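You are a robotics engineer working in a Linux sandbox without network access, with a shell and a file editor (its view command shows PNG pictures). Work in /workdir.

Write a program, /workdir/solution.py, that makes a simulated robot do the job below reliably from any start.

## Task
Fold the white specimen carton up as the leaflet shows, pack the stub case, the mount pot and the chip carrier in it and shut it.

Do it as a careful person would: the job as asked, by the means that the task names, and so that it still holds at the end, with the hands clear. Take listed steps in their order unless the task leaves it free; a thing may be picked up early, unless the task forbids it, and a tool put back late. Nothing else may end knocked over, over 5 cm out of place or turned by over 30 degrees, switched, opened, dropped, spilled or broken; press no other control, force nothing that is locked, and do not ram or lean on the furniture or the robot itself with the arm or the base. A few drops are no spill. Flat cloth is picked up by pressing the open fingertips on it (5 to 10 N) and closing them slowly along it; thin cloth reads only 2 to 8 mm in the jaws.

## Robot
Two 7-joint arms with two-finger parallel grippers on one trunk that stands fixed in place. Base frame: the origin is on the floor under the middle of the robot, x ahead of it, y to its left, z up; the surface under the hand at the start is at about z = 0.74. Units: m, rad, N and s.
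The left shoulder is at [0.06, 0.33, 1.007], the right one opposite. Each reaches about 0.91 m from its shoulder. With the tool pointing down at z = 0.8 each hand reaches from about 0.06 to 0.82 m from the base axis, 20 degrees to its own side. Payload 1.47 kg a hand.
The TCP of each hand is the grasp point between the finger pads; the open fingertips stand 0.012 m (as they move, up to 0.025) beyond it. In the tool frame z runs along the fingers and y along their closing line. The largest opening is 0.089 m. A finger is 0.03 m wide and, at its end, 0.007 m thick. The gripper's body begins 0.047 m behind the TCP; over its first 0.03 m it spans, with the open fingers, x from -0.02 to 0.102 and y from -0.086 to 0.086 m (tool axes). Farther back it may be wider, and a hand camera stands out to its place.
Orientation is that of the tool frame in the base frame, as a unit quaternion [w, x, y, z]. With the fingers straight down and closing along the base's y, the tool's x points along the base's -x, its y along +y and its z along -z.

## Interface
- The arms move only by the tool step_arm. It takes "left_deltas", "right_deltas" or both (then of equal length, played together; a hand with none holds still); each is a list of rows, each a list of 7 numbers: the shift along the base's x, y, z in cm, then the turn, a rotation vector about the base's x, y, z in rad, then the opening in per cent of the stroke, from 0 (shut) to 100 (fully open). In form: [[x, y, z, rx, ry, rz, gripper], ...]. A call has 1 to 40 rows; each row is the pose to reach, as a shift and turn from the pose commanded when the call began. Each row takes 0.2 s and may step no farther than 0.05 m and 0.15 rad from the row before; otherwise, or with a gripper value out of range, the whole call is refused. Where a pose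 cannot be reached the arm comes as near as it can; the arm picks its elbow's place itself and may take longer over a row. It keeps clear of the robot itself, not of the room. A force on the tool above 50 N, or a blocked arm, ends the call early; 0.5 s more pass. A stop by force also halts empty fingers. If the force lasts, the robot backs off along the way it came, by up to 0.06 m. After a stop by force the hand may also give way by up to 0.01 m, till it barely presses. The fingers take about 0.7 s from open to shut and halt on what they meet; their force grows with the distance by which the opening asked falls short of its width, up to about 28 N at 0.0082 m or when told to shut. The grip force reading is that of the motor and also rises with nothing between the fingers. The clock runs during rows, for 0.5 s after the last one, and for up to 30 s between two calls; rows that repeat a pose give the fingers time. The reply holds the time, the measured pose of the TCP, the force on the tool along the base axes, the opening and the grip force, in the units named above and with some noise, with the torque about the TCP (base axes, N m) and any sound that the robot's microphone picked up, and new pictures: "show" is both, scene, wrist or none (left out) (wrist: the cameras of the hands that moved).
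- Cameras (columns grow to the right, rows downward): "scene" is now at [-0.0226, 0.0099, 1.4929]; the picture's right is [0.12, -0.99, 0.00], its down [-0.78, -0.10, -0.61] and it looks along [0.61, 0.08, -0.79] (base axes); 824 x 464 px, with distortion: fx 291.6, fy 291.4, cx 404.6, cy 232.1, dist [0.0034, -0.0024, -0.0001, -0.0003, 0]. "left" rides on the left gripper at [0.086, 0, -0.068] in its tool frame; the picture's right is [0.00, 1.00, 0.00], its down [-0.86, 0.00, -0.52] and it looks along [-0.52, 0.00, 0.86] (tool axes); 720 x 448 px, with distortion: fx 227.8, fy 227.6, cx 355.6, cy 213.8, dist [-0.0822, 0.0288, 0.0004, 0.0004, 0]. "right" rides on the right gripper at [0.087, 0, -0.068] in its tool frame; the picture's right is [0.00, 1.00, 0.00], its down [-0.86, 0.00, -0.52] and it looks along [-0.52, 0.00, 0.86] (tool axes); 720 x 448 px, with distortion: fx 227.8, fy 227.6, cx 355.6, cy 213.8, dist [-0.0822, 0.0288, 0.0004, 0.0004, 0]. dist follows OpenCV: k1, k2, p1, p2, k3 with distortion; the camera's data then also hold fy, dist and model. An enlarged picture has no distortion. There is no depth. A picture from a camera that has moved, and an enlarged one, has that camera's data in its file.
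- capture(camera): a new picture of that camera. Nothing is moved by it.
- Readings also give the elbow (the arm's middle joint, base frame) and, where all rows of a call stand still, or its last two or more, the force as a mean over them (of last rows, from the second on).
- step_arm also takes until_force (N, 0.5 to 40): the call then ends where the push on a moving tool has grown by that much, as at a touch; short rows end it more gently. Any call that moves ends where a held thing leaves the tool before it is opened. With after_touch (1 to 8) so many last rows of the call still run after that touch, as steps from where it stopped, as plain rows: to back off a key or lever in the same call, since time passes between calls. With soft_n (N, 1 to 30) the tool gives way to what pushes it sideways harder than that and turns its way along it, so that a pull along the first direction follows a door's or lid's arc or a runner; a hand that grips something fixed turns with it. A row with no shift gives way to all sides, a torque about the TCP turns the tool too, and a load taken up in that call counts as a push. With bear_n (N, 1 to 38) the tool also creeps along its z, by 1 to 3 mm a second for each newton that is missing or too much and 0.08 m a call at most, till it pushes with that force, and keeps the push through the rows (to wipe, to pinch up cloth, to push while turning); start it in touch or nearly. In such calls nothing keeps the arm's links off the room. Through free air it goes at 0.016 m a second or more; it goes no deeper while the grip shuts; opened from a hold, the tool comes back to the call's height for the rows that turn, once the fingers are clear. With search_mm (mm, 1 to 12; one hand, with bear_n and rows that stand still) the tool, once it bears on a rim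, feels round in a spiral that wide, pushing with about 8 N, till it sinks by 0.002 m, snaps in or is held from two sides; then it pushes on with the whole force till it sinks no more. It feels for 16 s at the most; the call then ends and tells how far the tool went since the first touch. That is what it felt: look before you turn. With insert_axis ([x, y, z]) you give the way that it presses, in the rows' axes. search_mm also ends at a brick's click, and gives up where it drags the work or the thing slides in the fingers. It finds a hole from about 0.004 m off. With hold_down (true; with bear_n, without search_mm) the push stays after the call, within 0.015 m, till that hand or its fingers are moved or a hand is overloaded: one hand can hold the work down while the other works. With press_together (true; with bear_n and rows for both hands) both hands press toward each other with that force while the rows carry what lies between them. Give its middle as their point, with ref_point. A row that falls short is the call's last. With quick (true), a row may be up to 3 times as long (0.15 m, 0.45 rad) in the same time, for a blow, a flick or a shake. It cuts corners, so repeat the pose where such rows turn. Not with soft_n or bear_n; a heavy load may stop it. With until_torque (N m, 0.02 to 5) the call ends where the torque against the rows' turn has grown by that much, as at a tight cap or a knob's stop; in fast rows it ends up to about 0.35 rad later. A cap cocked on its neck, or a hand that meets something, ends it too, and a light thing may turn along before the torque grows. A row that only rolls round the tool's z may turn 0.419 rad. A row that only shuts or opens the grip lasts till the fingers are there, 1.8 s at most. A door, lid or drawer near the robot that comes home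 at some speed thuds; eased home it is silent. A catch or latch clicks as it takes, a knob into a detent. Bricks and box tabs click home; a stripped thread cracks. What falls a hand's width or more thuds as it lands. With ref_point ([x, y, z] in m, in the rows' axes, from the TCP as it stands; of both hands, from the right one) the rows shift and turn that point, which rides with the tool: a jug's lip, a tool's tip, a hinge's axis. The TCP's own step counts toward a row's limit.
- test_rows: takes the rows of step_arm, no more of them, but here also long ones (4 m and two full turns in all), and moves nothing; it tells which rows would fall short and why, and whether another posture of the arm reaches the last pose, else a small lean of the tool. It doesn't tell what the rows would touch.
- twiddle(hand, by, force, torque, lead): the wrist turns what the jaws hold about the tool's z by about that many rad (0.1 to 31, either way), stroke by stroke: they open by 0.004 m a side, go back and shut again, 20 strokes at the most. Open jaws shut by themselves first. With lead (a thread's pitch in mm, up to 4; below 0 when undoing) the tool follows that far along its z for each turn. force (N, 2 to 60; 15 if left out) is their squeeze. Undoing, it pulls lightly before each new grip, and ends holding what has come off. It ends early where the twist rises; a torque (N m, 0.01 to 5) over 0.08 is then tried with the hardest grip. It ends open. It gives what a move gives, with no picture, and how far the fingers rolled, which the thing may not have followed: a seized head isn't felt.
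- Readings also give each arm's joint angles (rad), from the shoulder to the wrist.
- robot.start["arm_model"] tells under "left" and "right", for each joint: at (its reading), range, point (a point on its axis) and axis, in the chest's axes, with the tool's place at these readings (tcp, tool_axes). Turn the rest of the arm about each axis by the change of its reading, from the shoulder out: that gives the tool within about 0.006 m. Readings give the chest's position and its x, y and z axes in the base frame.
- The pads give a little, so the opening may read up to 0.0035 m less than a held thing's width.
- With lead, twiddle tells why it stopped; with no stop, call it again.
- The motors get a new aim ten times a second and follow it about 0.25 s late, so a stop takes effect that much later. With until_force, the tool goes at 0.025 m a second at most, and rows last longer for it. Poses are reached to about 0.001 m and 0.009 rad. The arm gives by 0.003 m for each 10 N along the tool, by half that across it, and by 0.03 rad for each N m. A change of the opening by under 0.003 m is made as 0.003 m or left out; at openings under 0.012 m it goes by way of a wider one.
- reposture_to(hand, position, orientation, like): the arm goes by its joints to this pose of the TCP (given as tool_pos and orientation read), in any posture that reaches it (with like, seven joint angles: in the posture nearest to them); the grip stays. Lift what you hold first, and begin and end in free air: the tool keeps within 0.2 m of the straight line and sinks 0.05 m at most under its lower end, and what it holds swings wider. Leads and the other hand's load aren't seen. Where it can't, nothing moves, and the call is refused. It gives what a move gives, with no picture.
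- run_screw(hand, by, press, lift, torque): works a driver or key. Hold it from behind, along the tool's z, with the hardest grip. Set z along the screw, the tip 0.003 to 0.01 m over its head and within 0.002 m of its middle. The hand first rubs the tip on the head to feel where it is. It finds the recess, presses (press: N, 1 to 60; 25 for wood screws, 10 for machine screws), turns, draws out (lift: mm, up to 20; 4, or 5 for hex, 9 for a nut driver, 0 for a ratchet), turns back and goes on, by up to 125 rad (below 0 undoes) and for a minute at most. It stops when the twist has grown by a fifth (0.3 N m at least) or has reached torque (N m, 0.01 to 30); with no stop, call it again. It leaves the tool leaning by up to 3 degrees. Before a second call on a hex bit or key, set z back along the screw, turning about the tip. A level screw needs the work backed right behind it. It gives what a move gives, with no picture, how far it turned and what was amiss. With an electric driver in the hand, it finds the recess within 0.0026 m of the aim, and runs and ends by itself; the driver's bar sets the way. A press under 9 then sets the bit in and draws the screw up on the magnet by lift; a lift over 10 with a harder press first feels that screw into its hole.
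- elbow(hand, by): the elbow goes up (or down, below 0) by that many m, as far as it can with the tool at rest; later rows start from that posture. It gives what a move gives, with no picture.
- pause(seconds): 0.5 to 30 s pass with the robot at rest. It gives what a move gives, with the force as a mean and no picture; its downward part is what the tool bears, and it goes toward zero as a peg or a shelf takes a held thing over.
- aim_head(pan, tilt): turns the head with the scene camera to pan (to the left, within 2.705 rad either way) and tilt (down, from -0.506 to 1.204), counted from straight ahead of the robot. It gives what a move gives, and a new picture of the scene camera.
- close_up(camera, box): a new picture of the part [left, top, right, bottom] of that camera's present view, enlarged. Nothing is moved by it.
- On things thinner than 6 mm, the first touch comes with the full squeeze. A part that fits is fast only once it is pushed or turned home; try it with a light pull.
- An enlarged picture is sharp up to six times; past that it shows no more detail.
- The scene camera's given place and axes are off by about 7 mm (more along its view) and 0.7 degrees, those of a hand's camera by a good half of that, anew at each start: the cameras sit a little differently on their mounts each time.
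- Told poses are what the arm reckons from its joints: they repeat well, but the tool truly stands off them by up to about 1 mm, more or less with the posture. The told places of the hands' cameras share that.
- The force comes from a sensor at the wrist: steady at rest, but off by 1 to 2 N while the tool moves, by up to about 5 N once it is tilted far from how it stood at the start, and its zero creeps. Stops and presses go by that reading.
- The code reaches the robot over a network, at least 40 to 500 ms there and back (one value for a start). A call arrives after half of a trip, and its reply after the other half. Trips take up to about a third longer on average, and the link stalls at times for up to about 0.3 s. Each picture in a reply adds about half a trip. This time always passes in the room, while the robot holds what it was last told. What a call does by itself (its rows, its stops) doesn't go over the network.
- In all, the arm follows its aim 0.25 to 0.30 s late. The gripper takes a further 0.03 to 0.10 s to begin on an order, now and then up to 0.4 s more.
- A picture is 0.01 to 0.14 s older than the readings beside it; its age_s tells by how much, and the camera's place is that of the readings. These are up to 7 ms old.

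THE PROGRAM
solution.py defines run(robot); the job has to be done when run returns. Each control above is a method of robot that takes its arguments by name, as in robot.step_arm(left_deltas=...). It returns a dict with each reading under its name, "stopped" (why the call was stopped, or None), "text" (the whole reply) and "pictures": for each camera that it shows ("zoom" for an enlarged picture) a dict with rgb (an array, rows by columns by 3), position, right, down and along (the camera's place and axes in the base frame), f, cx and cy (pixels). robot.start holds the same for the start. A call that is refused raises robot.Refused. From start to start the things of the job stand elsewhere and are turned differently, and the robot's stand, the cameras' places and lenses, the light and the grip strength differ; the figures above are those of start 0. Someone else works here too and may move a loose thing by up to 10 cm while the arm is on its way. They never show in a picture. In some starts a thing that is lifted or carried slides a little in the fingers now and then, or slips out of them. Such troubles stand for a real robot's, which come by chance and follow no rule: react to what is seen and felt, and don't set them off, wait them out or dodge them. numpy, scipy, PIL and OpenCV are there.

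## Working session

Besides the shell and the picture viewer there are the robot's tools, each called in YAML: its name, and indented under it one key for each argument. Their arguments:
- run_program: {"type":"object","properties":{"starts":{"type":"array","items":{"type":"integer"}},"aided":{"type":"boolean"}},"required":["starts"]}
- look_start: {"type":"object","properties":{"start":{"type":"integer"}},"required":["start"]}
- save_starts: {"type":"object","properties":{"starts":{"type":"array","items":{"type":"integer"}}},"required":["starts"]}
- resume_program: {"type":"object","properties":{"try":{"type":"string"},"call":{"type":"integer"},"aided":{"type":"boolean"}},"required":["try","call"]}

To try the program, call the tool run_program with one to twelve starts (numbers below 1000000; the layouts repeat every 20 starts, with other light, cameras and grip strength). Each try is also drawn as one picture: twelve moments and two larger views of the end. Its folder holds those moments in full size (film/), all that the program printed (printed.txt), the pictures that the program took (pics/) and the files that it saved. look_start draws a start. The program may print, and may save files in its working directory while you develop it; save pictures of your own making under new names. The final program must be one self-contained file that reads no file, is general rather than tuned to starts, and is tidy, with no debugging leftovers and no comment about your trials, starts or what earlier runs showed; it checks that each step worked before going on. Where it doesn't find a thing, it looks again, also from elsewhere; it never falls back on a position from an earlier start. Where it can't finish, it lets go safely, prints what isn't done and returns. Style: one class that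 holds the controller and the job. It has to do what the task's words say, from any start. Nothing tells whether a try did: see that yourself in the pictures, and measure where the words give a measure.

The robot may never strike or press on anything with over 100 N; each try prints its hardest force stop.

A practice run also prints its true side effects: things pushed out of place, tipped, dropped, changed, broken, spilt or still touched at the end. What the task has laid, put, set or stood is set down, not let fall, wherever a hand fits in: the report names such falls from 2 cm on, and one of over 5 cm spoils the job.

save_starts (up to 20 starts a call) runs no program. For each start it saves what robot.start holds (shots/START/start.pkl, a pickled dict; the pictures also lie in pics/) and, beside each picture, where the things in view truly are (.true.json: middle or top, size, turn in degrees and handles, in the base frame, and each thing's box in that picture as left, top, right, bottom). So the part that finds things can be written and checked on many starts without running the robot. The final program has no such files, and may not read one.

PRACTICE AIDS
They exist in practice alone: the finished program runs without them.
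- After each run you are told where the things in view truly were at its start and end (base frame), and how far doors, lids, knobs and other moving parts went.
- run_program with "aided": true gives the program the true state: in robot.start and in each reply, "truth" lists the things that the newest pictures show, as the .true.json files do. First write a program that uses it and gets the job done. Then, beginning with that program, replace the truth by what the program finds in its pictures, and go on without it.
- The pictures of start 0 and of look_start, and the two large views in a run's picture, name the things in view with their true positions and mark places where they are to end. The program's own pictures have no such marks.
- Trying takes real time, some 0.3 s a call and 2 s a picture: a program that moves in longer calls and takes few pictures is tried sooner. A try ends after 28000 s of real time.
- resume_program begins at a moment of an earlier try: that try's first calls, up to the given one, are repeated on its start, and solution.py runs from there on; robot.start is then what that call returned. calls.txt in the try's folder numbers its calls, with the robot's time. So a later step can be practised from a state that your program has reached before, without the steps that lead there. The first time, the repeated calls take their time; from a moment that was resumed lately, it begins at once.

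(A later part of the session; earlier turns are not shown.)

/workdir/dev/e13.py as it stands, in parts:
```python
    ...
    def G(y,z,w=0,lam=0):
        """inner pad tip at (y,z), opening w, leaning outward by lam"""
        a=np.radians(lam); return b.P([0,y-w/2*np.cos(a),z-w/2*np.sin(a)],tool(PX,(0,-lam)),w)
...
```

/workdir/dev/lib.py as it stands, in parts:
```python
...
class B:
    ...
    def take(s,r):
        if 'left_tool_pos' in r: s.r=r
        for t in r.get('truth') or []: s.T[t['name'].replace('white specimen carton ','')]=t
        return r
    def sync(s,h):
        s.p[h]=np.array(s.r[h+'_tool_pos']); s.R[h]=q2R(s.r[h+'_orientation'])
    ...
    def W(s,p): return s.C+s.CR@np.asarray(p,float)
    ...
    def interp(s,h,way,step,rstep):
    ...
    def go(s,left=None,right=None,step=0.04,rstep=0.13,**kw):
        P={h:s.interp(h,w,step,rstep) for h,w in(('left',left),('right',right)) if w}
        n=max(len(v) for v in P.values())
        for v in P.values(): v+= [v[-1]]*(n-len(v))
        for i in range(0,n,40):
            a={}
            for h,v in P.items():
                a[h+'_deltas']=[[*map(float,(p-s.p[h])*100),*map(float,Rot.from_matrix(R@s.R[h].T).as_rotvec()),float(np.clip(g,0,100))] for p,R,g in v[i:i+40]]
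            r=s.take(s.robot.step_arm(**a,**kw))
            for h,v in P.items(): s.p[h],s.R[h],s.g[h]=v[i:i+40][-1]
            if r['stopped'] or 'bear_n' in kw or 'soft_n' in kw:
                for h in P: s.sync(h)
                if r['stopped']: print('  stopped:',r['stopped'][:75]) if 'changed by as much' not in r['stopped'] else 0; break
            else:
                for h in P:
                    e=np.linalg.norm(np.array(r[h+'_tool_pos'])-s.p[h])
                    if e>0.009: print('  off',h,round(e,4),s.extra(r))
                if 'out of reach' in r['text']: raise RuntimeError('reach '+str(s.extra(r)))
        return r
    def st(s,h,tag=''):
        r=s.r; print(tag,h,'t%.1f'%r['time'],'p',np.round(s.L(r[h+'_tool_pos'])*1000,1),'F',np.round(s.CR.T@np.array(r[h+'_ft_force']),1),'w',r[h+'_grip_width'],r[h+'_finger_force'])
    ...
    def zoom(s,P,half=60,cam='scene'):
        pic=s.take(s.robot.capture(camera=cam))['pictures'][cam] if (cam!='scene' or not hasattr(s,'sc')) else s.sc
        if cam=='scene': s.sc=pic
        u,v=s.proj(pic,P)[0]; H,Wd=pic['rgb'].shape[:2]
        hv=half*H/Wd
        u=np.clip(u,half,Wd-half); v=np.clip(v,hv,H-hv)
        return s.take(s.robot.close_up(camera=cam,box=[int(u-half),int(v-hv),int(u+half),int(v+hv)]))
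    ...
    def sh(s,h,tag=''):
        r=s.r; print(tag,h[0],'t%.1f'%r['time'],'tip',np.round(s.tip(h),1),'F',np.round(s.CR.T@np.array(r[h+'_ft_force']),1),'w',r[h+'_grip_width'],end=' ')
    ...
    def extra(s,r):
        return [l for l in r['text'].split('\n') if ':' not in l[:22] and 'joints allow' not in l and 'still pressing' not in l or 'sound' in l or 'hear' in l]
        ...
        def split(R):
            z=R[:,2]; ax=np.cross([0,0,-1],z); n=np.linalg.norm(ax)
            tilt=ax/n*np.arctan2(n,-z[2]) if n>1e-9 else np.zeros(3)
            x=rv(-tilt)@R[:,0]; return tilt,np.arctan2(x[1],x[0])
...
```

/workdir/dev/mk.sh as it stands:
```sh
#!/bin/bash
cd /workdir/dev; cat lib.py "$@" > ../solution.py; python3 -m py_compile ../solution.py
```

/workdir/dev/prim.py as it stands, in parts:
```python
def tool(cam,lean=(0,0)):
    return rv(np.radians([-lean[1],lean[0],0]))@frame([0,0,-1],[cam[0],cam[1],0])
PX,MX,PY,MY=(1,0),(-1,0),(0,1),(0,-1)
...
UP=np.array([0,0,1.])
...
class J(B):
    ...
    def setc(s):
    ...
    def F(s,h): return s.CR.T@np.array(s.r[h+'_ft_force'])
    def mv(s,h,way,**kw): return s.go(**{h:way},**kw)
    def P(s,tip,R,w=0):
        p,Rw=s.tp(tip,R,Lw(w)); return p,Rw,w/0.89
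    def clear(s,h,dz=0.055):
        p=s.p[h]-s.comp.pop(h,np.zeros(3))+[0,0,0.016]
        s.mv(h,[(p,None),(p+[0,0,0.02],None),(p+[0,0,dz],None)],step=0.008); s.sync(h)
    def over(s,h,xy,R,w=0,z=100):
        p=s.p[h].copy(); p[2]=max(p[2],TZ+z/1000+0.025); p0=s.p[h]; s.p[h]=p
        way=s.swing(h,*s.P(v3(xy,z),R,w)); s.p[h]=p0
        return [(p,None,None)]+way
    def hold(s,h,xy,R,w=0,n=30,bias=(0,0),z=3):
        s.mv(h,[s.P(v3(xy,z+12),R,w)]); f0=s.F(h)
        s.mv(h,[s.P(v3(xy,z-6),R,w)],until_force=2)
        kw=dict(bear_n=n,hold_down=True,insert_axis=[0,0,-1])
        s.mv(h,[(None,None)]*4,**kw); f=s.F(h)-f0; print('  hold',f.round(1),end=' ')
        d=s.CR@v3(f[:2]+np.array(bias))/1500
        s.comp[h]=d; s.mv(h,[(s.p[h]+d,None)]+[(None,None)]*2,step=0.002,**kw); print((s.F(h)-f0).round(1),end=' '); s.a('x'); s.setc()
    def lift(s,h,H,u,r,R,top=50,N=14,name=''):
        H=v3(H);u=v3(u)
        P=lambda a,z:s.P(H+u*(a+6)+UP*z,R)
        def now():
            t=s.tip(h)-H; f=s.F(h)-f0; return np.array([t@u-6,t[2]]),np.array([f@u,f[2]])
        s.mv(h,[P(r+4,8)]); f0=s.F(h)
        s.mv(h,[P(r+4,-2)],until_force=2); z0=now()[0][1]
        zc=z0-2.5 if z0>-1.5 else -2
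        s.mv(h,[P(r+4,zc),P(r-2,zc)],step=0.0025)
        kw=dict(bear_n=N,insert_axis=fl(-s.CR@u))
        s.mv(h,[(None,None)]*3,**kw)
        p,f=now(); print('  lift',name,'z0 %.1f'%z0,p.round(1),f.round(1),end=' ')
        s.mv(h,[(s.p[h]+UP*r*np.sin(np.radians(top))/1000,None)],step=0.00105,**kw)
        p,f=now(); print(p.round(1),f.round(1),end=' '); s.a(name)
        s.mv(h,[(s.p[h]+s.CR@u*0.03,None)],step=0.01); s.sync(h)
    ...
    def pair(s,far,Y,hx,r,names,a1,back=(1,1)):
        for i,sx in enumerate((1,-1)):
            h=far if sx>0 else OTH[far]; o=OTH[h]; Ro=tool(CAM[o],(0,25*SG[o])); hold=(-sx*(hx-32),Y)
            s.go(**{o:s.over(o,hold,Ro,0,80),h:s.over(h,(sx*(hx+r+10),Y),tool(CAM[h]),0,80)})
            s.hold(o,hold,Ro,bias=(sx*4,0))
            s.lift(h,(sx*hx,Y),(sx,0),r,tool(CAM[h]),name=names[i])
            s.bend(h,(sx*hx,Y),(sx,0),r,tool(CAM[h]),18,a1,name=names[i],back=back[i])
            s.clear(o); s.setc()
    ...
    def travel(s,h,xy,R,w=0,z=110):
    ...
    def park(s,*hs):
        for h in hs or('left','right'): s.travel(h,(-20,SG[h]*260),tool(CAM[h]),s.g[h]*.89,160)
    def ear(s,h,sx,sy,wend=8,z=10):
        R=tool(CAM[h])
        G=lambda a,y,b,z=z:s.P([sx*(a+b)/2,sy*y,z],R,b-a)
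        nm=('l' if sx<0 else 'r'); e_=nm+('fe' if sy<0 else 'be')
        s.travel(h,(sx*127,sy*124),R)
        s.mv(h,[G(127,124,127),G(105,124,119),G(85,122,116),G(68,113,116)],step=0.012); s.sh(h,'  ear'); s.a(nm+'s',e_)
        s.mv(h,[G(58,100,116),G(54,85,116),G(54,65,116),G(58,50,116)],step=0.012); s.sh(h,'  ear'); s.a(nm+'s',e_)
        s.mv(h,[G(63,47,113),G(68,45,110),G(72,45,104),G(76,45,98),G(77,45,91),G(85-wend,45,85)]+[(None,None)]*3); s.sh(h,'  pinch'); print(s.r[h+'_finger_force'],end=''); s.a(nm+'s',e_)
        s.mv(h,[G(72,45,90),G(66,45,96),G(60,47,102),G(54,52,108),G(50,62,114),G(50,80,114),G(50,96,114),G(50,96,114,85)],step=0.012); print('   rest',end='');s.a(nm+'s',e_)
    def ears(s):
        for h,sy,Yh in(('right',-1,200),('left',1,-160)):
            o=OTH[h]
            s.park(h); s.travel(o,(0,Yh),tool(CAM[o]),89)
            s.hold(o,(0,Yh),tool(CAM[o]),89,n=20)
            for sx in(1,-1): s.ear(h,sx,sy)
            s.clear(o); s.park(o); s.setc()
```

resume_program:
  try: "023_start0"
  call: 95
  aided: true

```text
start 0: the program ran to its end; ended at 297 s after 19 calls; force stops 0; side effects: none; picture: runs/024_start0/film.png
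truly, at the start (base frame, m): white specimen carton middle [0.503, -0.01, 0.741], turned 0.0 degrees; stub case middle [0.767, 0.145, 0.75], turned -102.0 degrees; white specimen carton inside top [0.503, -0.008, 0.743], turned 0.0 degrees; mount pot middle [0.737, -0.027, 0.75], turned -111.0 degrees; chip carrier middle [0.727, -0.148, 0.749], turned 54.0 degrees; white specimen carton inner wall middle [0.503, -0.17, 0.741], turned to 0.0 degrees (shut 90.0, open 0.0); white specimen carton wall top middle [0.503, -0.143, 0.741], turned to 0.0 degrees (shut 90.0, open 0.0); white specimen carton front wall middle [0.503, -0.116, 0.741], turned to -0.0 degrees (shut 90.0, open 0.0); white specimen carton left front ear middle [0.398, -0.117, 0.741], turned to -0.0 degrees (shut 90.0, open 0.0); white specimen carton right front ear middle [0.609, -0.117, 0.741], turned to -0.0 degrees (shut 90.0, open 0.0); white specimen carton left side middle [0.397, -0.01, 0.741], turned to -0.0 degrees (shut 90.0, open 0.0); white specimen carton right side middle [0.609, -0.01, 0.741], turned to -0.0 degrees (shut 90.0, open 0.0); white specimen carton left lid wing middle [0.407, 0.199, 0.741], turned to 0.0 degrees (shut 90.0, open 0.0); white specimen carton lid middle [0.503, 0.196, 0.741], turned to 0.0 degrees (shut 90.0, open 0.0); white specimen carton left back ear middle [0.398, 0.095, 0.741], turned to 0.0 degrees (shut 90.0, open 0.0); white specimen carton lid flap middle [0.503, 0.292, 0.741], turned to -0.0 degrees (shut 90.0, open 0.0)
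truly, at the end (base frame, m): white specimen carton middle [0.491, -0.009, 0.742], turned -2.0 degrees; stub case middle [0.767, 0.145, 0.75], turned -102.0 degrees; white specimen carton inside top [0.491, -0.007, 0.743], turned -2.0 degrees; mount pot middle [0.737, -0.027, 0.75], turned -111.0 degrees; chip carrier middle [0.727, -0.148, 0.749], turned 54.0 degrees; white specimen carton lid flap middle [0.499, 0.293, 0.742], turned to 0.0 degrees (shut 90.0, open 0.0); white specimen carton lid middle [0.497, 0.197, 0.741], turned to 0.0 degrees (shut 90.0, open 0.0); white specimen carton wall top middle [0.487, -0.121, 0.783], turned to 33.9 degrees (shut 90.0, open 0.0); white specimen carton inner wall middle [0.488, -0.104, 0.802], turned to 51.5 degrees (shut 90.0, open 0.0); white specimen carton left lid wing middle [0.401, 0.203, 0.742], turned to 0.1 degrees (shut 90.0, open 0.0); white specimen carton right lid wing middle [0.592, 0.197, 0.742], turned to 0.1 degrees (shut 90.0, open 0.0); white specimen carton front wall middle [0.488, -0.106, 0.76], turned to 51.5 degrees (shut 90.0, open 0.0); white specimen carton back wall middle [0.494, 0.097, 0.742], turned to -0.0 degrees (shut 90.0, open 0.0); white specimen carton left front ear middle [0.428, -0.086, 0.773], turned to 89.2 degrees (shut 90.0, open 0.0); white specimen carton left back ear middle [0.43, 0.069, 0.772], turned to 93.9 degrees (shut 90.0, open 0.0); white specimen carton right front ear middle [0.544, -0.09, 0.769], turned to 88.2 degrees (shut 90.0, open 0.0)
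truly, parts that move: white specimen carton inner wall turns from 90 (shut) to 0 (open) degrees: 0 at the start, -0.8 to 91.7 on the way, 51.5 at the end; white specimen carton wall top turns from 90 (shut) to 0 (open) degrees: 0 at the start, 0 to 64.3 on the way, 33.9 at the end; white specimen carton front wall turns from 90 (shut) to 0 (open) degrees: -0 at the start, -0.7 to 92.3 on the way, 51.5 at the end; white specimen carton left front ear turns from 90 (shut) to 0 (open) degrees: -0 at the start, -0 to 123 on the way, 89.2 at the end; white specimen carton right front ear turns from 90 (shut) to 0 (open) degrees: -0 at the start, -0 to 104.5 on the way, 88.2 at the end; white specimen carton left side turns from 90 (shut) to 0 (open) degrees: -0 at the start, -0 to 92.2 on the way, 73.3 at the end; white specimen carton right side turns from 90 (shut) to 0 (open) degrees: -0 at the start, -0 to 86.1 on the way, 82.1 at the end; white specimen carton left lid wing turns from 90 (shut) to 0 (open) degrees: 0 at the start, 0 to 0.1 on the way, 0.1 at the end
B60 r t260.6 tip [ -0.4 -54.1  62.8] F [-0.6 -1.6  4.1] w 0.0 20.2| [-0. -0.  1.] -2.0 0 fw=92.2 wt=58.5 iw=7.2 ls=74.4 rs=81.4 lfe=114.9 rfe=104.2
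B90 r t262.5 tip [  1.7 -48.2  55.9] F [ -4.3 -10.5  16.5] w 0.0 21.6| [-0. -0.  1.] -2.0 0 fw=92.3 wt=52.6 iw=31.2 ls=79.8 rs=82.2 lfe=120.9 rfe=104.5
  off right 0.0149 []
B110 r t264.0 tip [  2.6 -46.9  52.6] F [ -7.1 -12.3  26.6] w 0.0 21.7| [-0. -0.  1.] -2.0 0 fw=92.1 wt=51.3 iw=40 ls=83.4 rs=83.1 lfe=123 rfe=104.4
relax r t265.7 tip [  0.6 -43.4  54.5] F [ 1.5 -0.7  2. ] w 0.0 20.1| [-0. -0.  1.] -2.0 0 fw=91.6 wt=56.9 iw=31.1 ls=82.5 rs=83.7 lfe=120.6 rfe=104.3
opened r t268.6 tip [ -0.8 -72.   50.6] F [0.8 1.1 3.7] w 0.0605 1.1| [-0. -0.  1.] -2.0 0 fw=87.8 wt=61.2 iw=32.2 ls=83.8 rs=84 lfe=116.2 rfe=97.1
tilted r t271.3 tip [ -0.6 -61.9  35.5] F [1.3 1.3 4.1] w 0.0507 2.0| [-0. -0.  1.] -2.0 0 fw=87.9 wt=62 iw=33.9 ls=85.4 rs=84.6 lfe=116.1 rfe=96.7
  off right 0.0091 []
120 r t274.4 tip [ -0.5 -61.   33.6] F [-4.6 -2.3 16.5] w 0.0441 8.5| [-0. -0.  1.] -2.0 0 fw=90 wt=60.2 iw=46.3 ls=92.2 rs=86.1 lfe=118.4 rfe=97.6
  off right 0.0209 []
150 r t276.5 tip [ -0.3 -62.2  36.6] F [-15.   -4.   37.2] w 0.0382 23.0| [-0. -0.  1.] -2.0 0 fw=91.1 wt=38.2 iw=75 ls=92.2 rs=85 lfe=114.6 rfe=98.1
  off right 0.028 []
180 r t279.3 tip [ -0.3 -63.4  37.9] F [-13.3   6.1  39.3] w 0.0359 22.1| [1. 0. 1.] -2.0 0 fw=91 wt=30.6 iw=86.4 ls=92.2 rs=84.8 lfe=110.9 rfe=96.7
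  off right 0.0274 []
pinch r t281.0 tip [ -0.2 -63.9  37.7] F [-13.5   5.3  39.6] w 0.0351 25.3| [1. 0. 1.] -2.0 0 fw=90.9 wt=27.2 iw=91.7 ls=92.1 rs=84.8 lfe=109 rfe=96
open r t284.4 tip [ -1.2 -76.7  88.8] F [ 0.1 -0.3 -0.4] w 0.0359 0.0| [1. 0. 1.] -2.0 0 fw=51.9 wt=33.9 iw=51.6 ls=73.4 rs=82.1 lfe=89.2 rfe=88.2
  off left 0.0202 []
  posture right [ 0.16 -0.13 -0.01  2.31 -0.    0.96 -1.39] [ 0.26 -0.13 -0.12  2.32 -0.01  0.95 -1.38] None
| [-6.  1.  2.] -2.0 0 iw=51.5 bw=-0 wt=33.9 rbe=94.3 lbe=93.9 fw=51.5 rfe=88.2 lfe=89.2 rs=82.1 ls=73.3 lid=0 lf=0 llw=0.1 rlw=0.1
```

```bash
cd /workdir/dev
python3 - <<'E'
s=open('prim.py').read()
s=s.replace("""        s.mv(h,[(s.p[h]+UP*r*np.sin(np.radians(top))/1000,None)],step=0.00105,**kw)
""","""        s.mv(h,[(s.p[h]+(UP*np.sin(t)-s.CR@u*(1-np.cos(t)))*r/1000,None) for t in np.radians(np.linspace(0,top,21)[1:])],**kw)
""")
s=s.replace("for sx in(1,-1): s.ear(h,sx,sy)","for sx in(1,-1): s.ear(h,sx,sy,8 if sy>0 else 26)")
s=s.replace("[G(63,47,113),G(68,45,110),G(72,45,104),G(76,45,98),G(77,45,91),G(85-wend,45,85)]","[G(min(a,85-wend),y,c) for a,y,c in((63,47,113),(68,45,110),(72,45,104),(76,45,98),(77,45,91),(85,45,85))]")
s=s.replace("[G(72,45,90),G(66,45,96),G(60,47,102),G(54,52,108)","[G(min(72,85-wend),45,90),G(min(66,85-wend),45,96),G(58,47,102),G(54,52,108)")
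s=s.replace("s.go(**{o:s.over(o,hold,Ro,0,80),h:s.over(h,(sx*(hx+r+10),Y),tool(CAM[h]),0,80)})","s.park(h); s.travel(o,hold,Ro); s.travel(h,(sx*(hx+r+10),Y),tool(CAM[h]))")
s+='''    def G(s,y,z,w=0,lam=0):
        """inner pad tip at (y,z), opening w, leaning outward by lam"""
        a=np.radians(lam); return s.P([0,y-w/2*np.cos(a),z-w/2*np.sin(a)],tool(PX,(0,-lam)),w)
    def rep(s,tag,h='right'): s.sh(h,tag); print(s.r[h+'_finger_force'],end=''); s.a('fw','wt','iw','ls','rs','lfe','rfe'); [print(x) for x in s.extra(s.r)]
    def front1(s):
        Rl=tool(PX,(0,25)); h='right'; G=s.G
        s.travel('left',(0,45),Rl); s.hold('left',(0,45),Rl,n=30,bias=(0,-2))
        s.travel(h,(0,-192),tool(PX))
        s.lift(h,(0,-130),(0,-1),51,tool(PX),top=58,N=14,name='wt')
        s.mv(h,[G(-200,20),G(-200,2.5),G(-190,2.5),G(-184,10),G(-175,20),G(-164,28)],step=0.005); s.rep('A1')
        s.mv(h,[G(-154,36),G(-141,47),G(-126,58),G(-106,66,0,8),G(-86,68,0,15),G(-70,66,0,20),G(-60,62,0,20)],step=0.006); s.rep('B60')
    def front2(s):
        h='right'; G=s.G; Rl=tool(PY,(0,6))
        s.clear('left'); s.setc()
        s.mv('left',s.over('left',(0,77),Rl,89,85)); s.rep('free')
        E=lambda x,z:s.P([0,77,z],Rl,min(89,2*(x-6)))
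        s.mv('left',[E(51,57)]); f0=s.F('left')
        s.mv('left',[E(81.5+42*np.cos(a)-44.5*np.sin(a),1+42*np.sin(a)+44.5*np.cos(a)) for a in np.radians(np.r_[np.arange(72,92.1,2),92,92])]); s.rep('ears','left'); print('   ',(s.F('left')-f0).round(1),end=''); s.a('lbe','rbe')
        s.zoom(s.W([0,0.03,0.03]),50)
        s.mv(h,[G(-52,57,0,15),G(-47,50,0,10),G(-46,44,0,5),G(-46,50,0,0)],step=0.004); s.rep('B90')
        s.mv(h,[G(-46,51,w,0) for w in range(6,61,6)]+[G(-46,50,60,l) for l in range(0,31,5)]+[G(-45,50,55,32),G(-45,49,50,32)]); s.rep('tilted')
        def S(phi):
            a=np.radians(phi); lam=np.interp(phi,[95,120,150,175],[32,25,12,3]); rho=np.interp(phi,[95,150],[31,36])
            y=-75.5+rho*np.sin(a)-1.5*np.cos(a); z=50+rho*np.cos(a)+1.5*np.sin(a)
            return G(y,z,(y+84)/np.cos(np.radians(lam)),lam)
        s.mv(h,[S(p) for p in range(95,121,5)]); s.rep('120')
        s.mv(h,[S(p) for p in range(125,151,5)]); s.rep('150')
        s.mv('left',[E(41,48),E(50,56),E(50,90)],step=0.005); s.park('left')
        s.mv(h,[S(p) for p in range(155,181,5)]+[(None,None)]*3); s.rep('180')
        s.mv(h,[G(-75,14,7)]+[(None,None)]*3); s.rep('pinch')
        s.mv(h,[G(-68,14,20),G(-60,14,36),G(-60,90,36)],step=0.02); s.rep('open')
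'''
open('prim.py','w').write(s)
E
cat > e14.py <<'E'
def run(robot):
    b=J(robot); b.setc()
    b.pair('right',0,81.5,49,('rs','ls'),146); b.ears(); b.front1(); b.front2()
    b.park('right'); b.a(); b.zoom(b.W([0,0,0.02]),60)
E
./mk.sh prim.py e14.py
```

```text
(no output)
```

run_program:
  starts: [0]
  aided: true

```text
start 0: the program ran to its end; ended at 303 s after 120 calls; force stops 0; side effects: none; picture: runs/025_start0/film.png
truly, at the start (base frame, m): white specimen carton middle [0.503, -0.01, 0.741], turned 0.0 degrees; stub case middle [0.767, 0.145, 0.75], turned -102.0 degrees; white specimen carton inside top [0.503, -0.008, 0.743], turned 0.0 degrees; mount pot middle [0.737, -0.027, 0.75], turned -111.0 degrees; chip carrier middle [0.727, -0.148, 0.749], turned 54.0 degrees; white specimen carton inner wall middle [0.503, -0.17, 0.741], turned to 0.0 degrees (shut 90.0, open 0.0); white specimen carton wall top middle [0.503, -0.143, 0.741], turned to 0.0 degrees (shut 90.0, open 0.0); white specimen carton front wall middle [0.503, -0.116, 0.741], turned to -0.0 degrees (shut 90.0, open 0.0); white specimen carton left front ear middle [0.398, -0.117, 0.741], turned to -0.0 degrees (shut 90.0, open 0.0); white specimen carton right front ear middle [0.609, -0.117, 0.741], turned to -0.0 degrees (shut 90.0, open 0.0); white specimen carton left side middle [0.397, -0.01, 0.741], turned to -0.0 degrees (shut 90.0, open 0.0); white specimen carton right side middle [0.609, -0.01, 0.741], turned to -0.0 degrees (shut 90.0, open 0.0); white specimen carton left lid wing middle [0.407, 0.199, 0.741], turned to 0.0 degrees (shut 90.0, open 0.0); white specimen carton lid middle [0.503, 0.196, 0.741], turned to 0.0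 degrees (shut 90.0, open 0.0); white specimen carton left back ear middle [0.398, 0.095, 0.741], turned to 0.0 degrees (shut 90.0, open 0.0); white specimen carton lid flap middle [0.503, 0.292, 0.741], turned to -0.0 degrees (shut 90.0, open 0.0)
truly, at the end (base frame, m): white specimen carton middle [0.508, -0.068, 0.742], turned 3.0 degrees; stub case middle [0.767, 0.145, 0.75], turned -102.0 degrees; white specimen carton inside top [0.507, -0.067, 0.743], turned 3.0 degrees; mount pot middle [0.737, -0.027, 0.75], turned -111.0 degrees; chip carrier middle [0.727, -0.148, 0.749], turned 54.0 degrees; white specimen carton wall top middle [0.514, -0.179, 0.783], turned to 51.8 degrees (shut 90.0, open 0.0); white specimen carton inner wall middle [0.513, -0.157, 0.798], turned to 46.7 degrees (shut 90.0, open 0.0); white specimen carton lid flap middle [0.49, 0.233, 0.742], turned to 0.2 degrees (shut 90.0, open 0.0); white specimen carton left front ear middle [0.452, -0.152, 0.773], turned to 85.9 degrees (shut 90.0, open 0.0); white specimen carton front wall middle [0.513, -0.165, 0.761], turned to 52.0 degrees (shut 90.0, open 0.0); white specimen carton lid middle [0.496, 0.138, 0.741], turned to -0.0 degrees (shut 90.0, open 0.0); white specimen carton right front ear middle [0.573, -0.145, 0.773], turned to 86.0 degrees (shut 90.0, open 0.0); white specimen carton left lid wing middle [0.4, 0.135, 0.742], turned to 0.1 degrees (shut 90.0, open 0.0); white specimen carton right lid wing middle [0.591, 0.146, 0.742], turned to 0.1 degrees (shut 90.0, open 0.0); white specimen carton left side middle [0.419, -0.074, 0.765], turned to 73.3 degrees (shut 90.0, open 0.0); white specimen carton back wall middle [0.501, 0.037, 0.741], turned to -0.0 degrees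 (shut 90.0, open 0.0)
truly, parts that move: white specimen carton inner wall turns from 90 (shut) to 0 (open) degrees: 0 at the start, 0 to 83.7 on the way, 46.7 at the end; white specimen carton wall top turns from 90 (shut) to 0 (open) degrees: 0 at the start, -0.1 to 92.6 on the way, 51.8 at the end; white specimen carton front wall turns from 90 (shut) to 0 (open) degrees: -0 at the start, -3.7 to 90.3 on the way, 52 at the end; white specimen carton left front ear turns from 90 (shut) to 0 (open) degrees: -0 at the start, -8.1 to 155.1 on the way, 85.9 at the end; white specimen carton right front ear turns from 90 (shut) to 0 (open) degrees: -0 at the start, -2.1 to 156.4 on the way, 86 at the end; white specimen carton left side turns from 90 (shut) to 0 (open) degrees: -0 at the start, -0 to 138.9 on the way, 73.3 at the end; white specimen carton right side turns from 90 (shut) to 0 (open) degrees: -0 at the start, -0 to 135.6 on the way, 87.4 at the end; white specimen carton left lid wing turns from 90 (shut) to 0 (open) degrees: 0 at the start, 0 to 0.1 on the way, 0.1 at the end
101 4.9| [-1.  1.  7.] 0.0 1 ls=88.8 lbe=172
   rest| [-1.  1.  2.] 0.0 0 ls=71.5 lbe=95
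  off right 0.0126 []
  hold [-10.3   6.5  30. ] [ 0.2  0.4 29.9] | [ 2. -1.  1.] 0.0 0 
  lift wt z0 -0.5 [50.9 -0.5] [12.7  7.2] [21.6 42. ] [5.1 3.4] | [-0.  1.  1.] 0.0 0 wt=50.5
A1 r t236.0 tip [   0.2 -166.8   28.6] F [-1.  -4.6  1.9] w 0.0 22.4| [-0.  1.  1.] 0.0 0 fw=0.7 wt=49.9 iw=13.5 ls=71.5 rs=69.7 lfe=85.9 rfe=87.8
B60 r t241.3 tip [  1.1 -59.4  64. ] F [ 0.5 -0.7  4.2] w 0.0 22.7| [-0.  1.  1.] 0.0 0 fw=89.4 wt=51.6 iw=9.9 ls=72.8 rs=71.1 lfe=106.7 rfe=108.2
  off left 0.0221 []
free r t248.1 tip [  1.  -59.6  63.5] F [0.4 0.1 4. ] w 0.0 22.7| [-0.  0.  1.] 0.0 0 fw=90 wt=52 iw=9.9 ls=73.1 rs=71.4 lfe=107.9 rfe=109.4
ears l t268.1 tip [ 0.3 75.9 37.6] F [-0.3  0.6  3.5] w 0.0585 0.0| [-0.  0.  1.] 0.0 0 fw=90 wt=52.6 iw=9.9 ls=88.8 rs=88.5 lfe=89.6 rfe=89.6
    [ 0.  -0.1  3.4]| [-0.  0.  1.] 0.0 0 lbe=95.2 rbe=96.5
B90 r t272.1 tip [  0.7 -44.7  50.9] F [ 0.3 -0.9  2.2] w 0.0 22.0| [-0.  2.  1.] 0.0 0 fw=90.3 wt=81 iw=10.2 ls=89.1 rs=89.1 lfe=89.8 rfe=89.8
tilted r t276.9 tip [  1.5 -65.   33.4] F [ 0.4 -0.3  3.8] w 0.0499 0.8| [-0.  2.  1.] 0.0 0 fw=75.8 wt=92.6 iw=14.1 ls=90 rs=90 lfe=88.8 rfe=88.8
  stopped: stopped in row 6 (right hand): the held thing left the tool; the commanded 
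120 r t279.6 tip [  1.4 -64.3  28.3] F [0.6 2.  3. ] w 0.0425 2.3| [-0.  1.  1.] 0.0 0 fw=79.2 wt=69.9 iw=52 ls=90 rs=90.1 lfe=89.2 rfe=89.7
stopped in row 6 (right hand): the held thing left the tool; the commanded pose is now the measured one
150 r t282.2 tip [  0.4 -69.7  15.2] F [0.4 1.1 1.5] w 0.0285 0.9| [-0. -1.  1.] 0.0 0 fw=87.5 wt=81.8 iw=68.6 ls=89.7 rs=89.7 lfe=89.5 rfe=89.5
  posture left [ 0.2  -0.05 -0.02  2.26 -0.    0.93 -1.39] [ 0.42 -0.05 -0.23  2.26 -0.02  0.93 -1.37] None
180 r t293.5 tip [  0.4 -78.3  13.8] F [-1.1  0.5  4.2] w 0.0191 26.5| [-1. -5.  1.] 0.0 0 fw=88.6 wt=84.1 iw=80.9 ls=88.8 rs=88.8 lfe=89.5 rfe=89.5
pinch r t295.3 tip [  0.8 -78.7  14.4] F [-0.2  0.3  2.9] w 0.0183 25.3| [-1. -6.  2.] 0.0 0 fw=88.9 wt=82 iw=83.7 ls=88.6 rs=88.6 lfe=89.8 rfe=89.9
open r t298.2 tip [ -0.2 -78.5  87.6] F [-0.1 -0.4 -0.6] w 0.0367 0.7| [ -2. -19.  56.] 0.0 12 fw=86.7 wt=70.7 iw=65.4 ls=87.5 rs=87.5 lfe=89.3 rfe=89.3
  posture right [ 0.16 -0.07 -0.02  2.26 -0.    0.96 -1.43] [ 0.28 -0.07 -0.14  2.26 -0.01  0.96 -1.42] None
| [  1. -58.   2.] 3.0 0 iw=46.7 wt=51.8 fw=52 lfe=85.9 rfe=86 ls=73.3 rs=87.4 llw=0.1 lid=-0 lbe=94.2 lf=0.2 bw=-0 rbe=94.9 rlw=0.1
```

```bash
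cd /workdir/dev
tail -14 ../runs/025_start0/calls.txt | tr '\n' ';'; head -c 2500 ../runs/025_start0/printed.txt
python3 - <<'E'
s=open('lib.py').read()
old=s[s.index("        for i in range(0,n,40):"):s.index("    def st(s,h")]
new='''        i=0
        while i<n:
            a={}
            for h,v in P.items():
                a[h+'_deltas']=[[*map(float,(p-s.p[h])*100),*map(float,Rot.from_matrix(R@s.R[h].T).as_rotvec()),float(np.clip(g,0,100))] for p,R,g in v[i:i+40]]
            r=s.take(s.robot.step_arm(**a,**kw))
            for x in s.extra(r):
                if 'click' in x or 'thud' in x or 'sound' in x: print('  SOUND',x[:100])
            for h,v in P.items(): s.p[h],s.R[h],s.g[h]=v[i:i+40][-1]
            if r['stopped'] or 'bear_n' in kw or 'soft_n' in kw:
                for h in P: s.sync(h)
                if r['stopped'] and 'left the tool' in r['stopped']:
                    i+=max(0,int(r['stopped'].split('row ')[1].split()[0])-1); print('(cont)',end=''); continue
                if r['stopped']: print('  stopped:',r['stopped'][:75]) if 'changed by as much' not in r['stopped'] else 0; break
            elif 'out of reach' in r['text']: raise RuntimeError('reach '+str(s.extra(r)))
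            i+=40
        return r
'''
open('lib.py','w').write(s.replace(old,new))
E
cat > e15.py <<'E'
def run(robot):
    b=J(robot); b.setc(); h='right'; G=b.G; b.g['right']=28.5/.89
    b.mv('left',[(b.p['left']+[0,0,0.005],None,78),(b.p['left']+[0,0,0.012],None,95),(b.p['left']+[0,0,0.05],None,95)],step=0.005)
    Rl=tool(PX,(0,28)); b.mv('left',b.over('left',(0,90),Rl,0,85)+[b.P([0,25,60],Rl)]); b.hold('left',(0,25),Rl,n=35); b.rep('held')
    b.mv(h,[G(-56,12,28,3),G(-58,7,26,2),G(-61,6,23,1)],step=0.003); b.rep('low')
    for y,z in((-64,7),(-67,9),(-70,11),(-73,13),(-74.5,14)):
        b.mv(h,[G(y,z,y+84,0),(None,None)]); b.rep('%d'%y)
    b.mv(h,[G(-74.5,8,9.5),(None,None)],step=0.002); b.rep('down')
    b.mv(h,[G(-71,8,16),G(-68,8,22),(None,None),(None,None)]); b.rep('loose')
    b.mv(h,[G(-55,8,40),G(-40,30,60),G(-40,90,60)],step=0.01); b.rep('open')
    b.clear('left'); b.park(); b.a(); b.zoom(b.W([0,0,0.02]),60)
E
./mk.sh prim.py e15.py
```

```text
107 269.0 s close_up;108 272.1 s step_arm;109 276.9 s step_arm;110 279.6 s step_arm;111 282.2 s step_arm;112 284.9 s step_arm;113 286.0 s step_arm;114 290.9 s reposture_to;115 293.5 s step_arm;116 295.3 s step_arm;117 298.2 s step_arm;118 299.2 s step_arm;119 302.7 s reposture_to;120 303.0 s close_up;  hold [-10.1   6.7  30.8] [-3.1 -0.9 28.4] | [ 2. -1.  1.] 0.0 0 
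  lift rs z0 -0.5 [46.7  1.1] [11.9  0.2] [22.5 40.8] [8.1 4.7] | [-1. -1.  1.] 0.0 0 rs=59.8
  bend r t39.8 tip [58.5 -0.2 28.9] F [ 4.6 -0.7  3.1] w 0.0 | [-1. -1.  1.] 0.0 0 rs=135.6
   rest| [-1. -1.  1.] 0.0 0 rs=56
  off left 0.0196 []
  posture left [ 0.21 -0.07 -0.02  2.25 -0.    0.97 -1.39] [ 0.36 -0.08 -0.16  2.25 -0.01  0.96 -1.38] None
  posture left [ 0.82  0.08  0.03  2.23 -0.    0.83 -0.73] [ 0.66  0.08  0.18  2.23 -0.02  0.84 -0.71] None
  hold [-10.5  -5.6  29.5] [ 3.6  1.8 28.6] | [4. 1. 1.] 0.0 0 
  lift ls z0 -1.7 [47.9 -2.4] [13.5  5.8] [26.  36.1] [8.7 5.7] | [0. 1. 1.] 0.0 0 ls=57.5
  bend l t83.8 tip [-57.1  -1.   26.6] F [-7.   1.7  4.2] w 0.0 | [0. 1. 1.] 0.0 0 ls=138.9
   rest| [ 0. -0.  1.] 0.0 0 ls=57.5
  off right 0.0268 []
  hold [-7.1  2.5 20.4] [-1.5  0.1 19.6] | [0. 0. 2.] -1.0 0 
  ear r t111.6 tip [  91.9 -112.7    6.4] F [ 0.2 -1.5  0.2] w 0.048 | [0. 0. 2.] -1.0 0 rs=88.8 rfe=49.3
  ear r t114.9 tip [ 87.1 -49.8   4.3] F [-0.4 -0.4  0.3] w 0.0581 | [0. 0. 2.] -1.0 0 rs=65.5 rfe=148.4
  pinch r t118.1 tip [ 71.8 -45.4   8.7] F [ 0.2 -0.6 -0.5] w 0.0261 1.2| [-1.  0.  2.] -1.0 0 rs=86.2 rfe=156.4
   rest| [-1.  0.  2.] -1.0 0 rs=69.3 rfe=87.9
  ear r t130.5 tip [ -92.  -113.3    6.5] F [ 0.  -1.9  0.3] w 0.0484 | [-1.  0.  2.] -1.0 0 ls=89.2 lfe=49.5
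  ear r t133.0 tip [-87.3 -50.8   5. ] F [ 0.4 -0.8 -0.3] w 0.0581 | [-1.  0.  2.] -1.0 0 ls=68.9 lfe=148
  pinch r t135.8 tip [-71.8 -45.2   9. ] F [-0.1 -0.3 -0.4] w 0.0261 0.5| [-1.  0.  4.] -1.0 1 ls=87.6 lfe=155.1
   rest| [-1.  0.  2.] -1.0 0 ls=70.4 lfe=86
  off left 0.0117 []
  hold [-6.  -2.6 19.4] [-1.2 -0.2 18.9] | [0. 0. 2.] -1.0 0 
  ear l t166.7 tip [ 91.9 113.    6.4] F [0.8 1.2 0.4] w 0.048 | [-0. -0.  2.] -1.0 0 rs=88.1 rbe=50.2
  ear l t169.4 tip [86.2 49.9  4.6] F [-0.7  0.2  0.1] w 0.0593 | [-0. -0.  2.] -1.0 0 rs=66.8 rbe=148.2
  pinch l t172.6 tip [80.8 44.8  9.5] F [-2.3 -0.5 -1.4] w 0.0101 4.2| [ 3. -0.  6.] -1.0 1 rs=89 rbe=172
   rest| [ 3. -0.  2.] -1.0 0 rs=69.7 rbe=95.9
  posture left [ 0.61 -0.14 -0.02  2.48 -0.    0.8  -0.99] [ 0.51 -0.14  0.08  2.48  0.01  0.8  -1.  ] None
  ear l t185.6 tip [-91.7 112.7   6.2] F [-0.3  2.   0.7] w 0.048 | [ 3. -0.  2.] -1.0 0 ls=88.2 lbe=49
  ear l t188.1 tip [-87.4  49.8   4.4] F [ 0.4  0.8 -0.1] w 0.0577 | [ 3. -0.  2.] -1.0 0 ls=68.3 lbe=153.3
  pinch l t190.8 tip [-80.7  44.1   9.7] F [ 1.3 -1.9 -1.2] w 0.0101 4.9| [-1.  1.  7.] 0.0 1 ls=8
```

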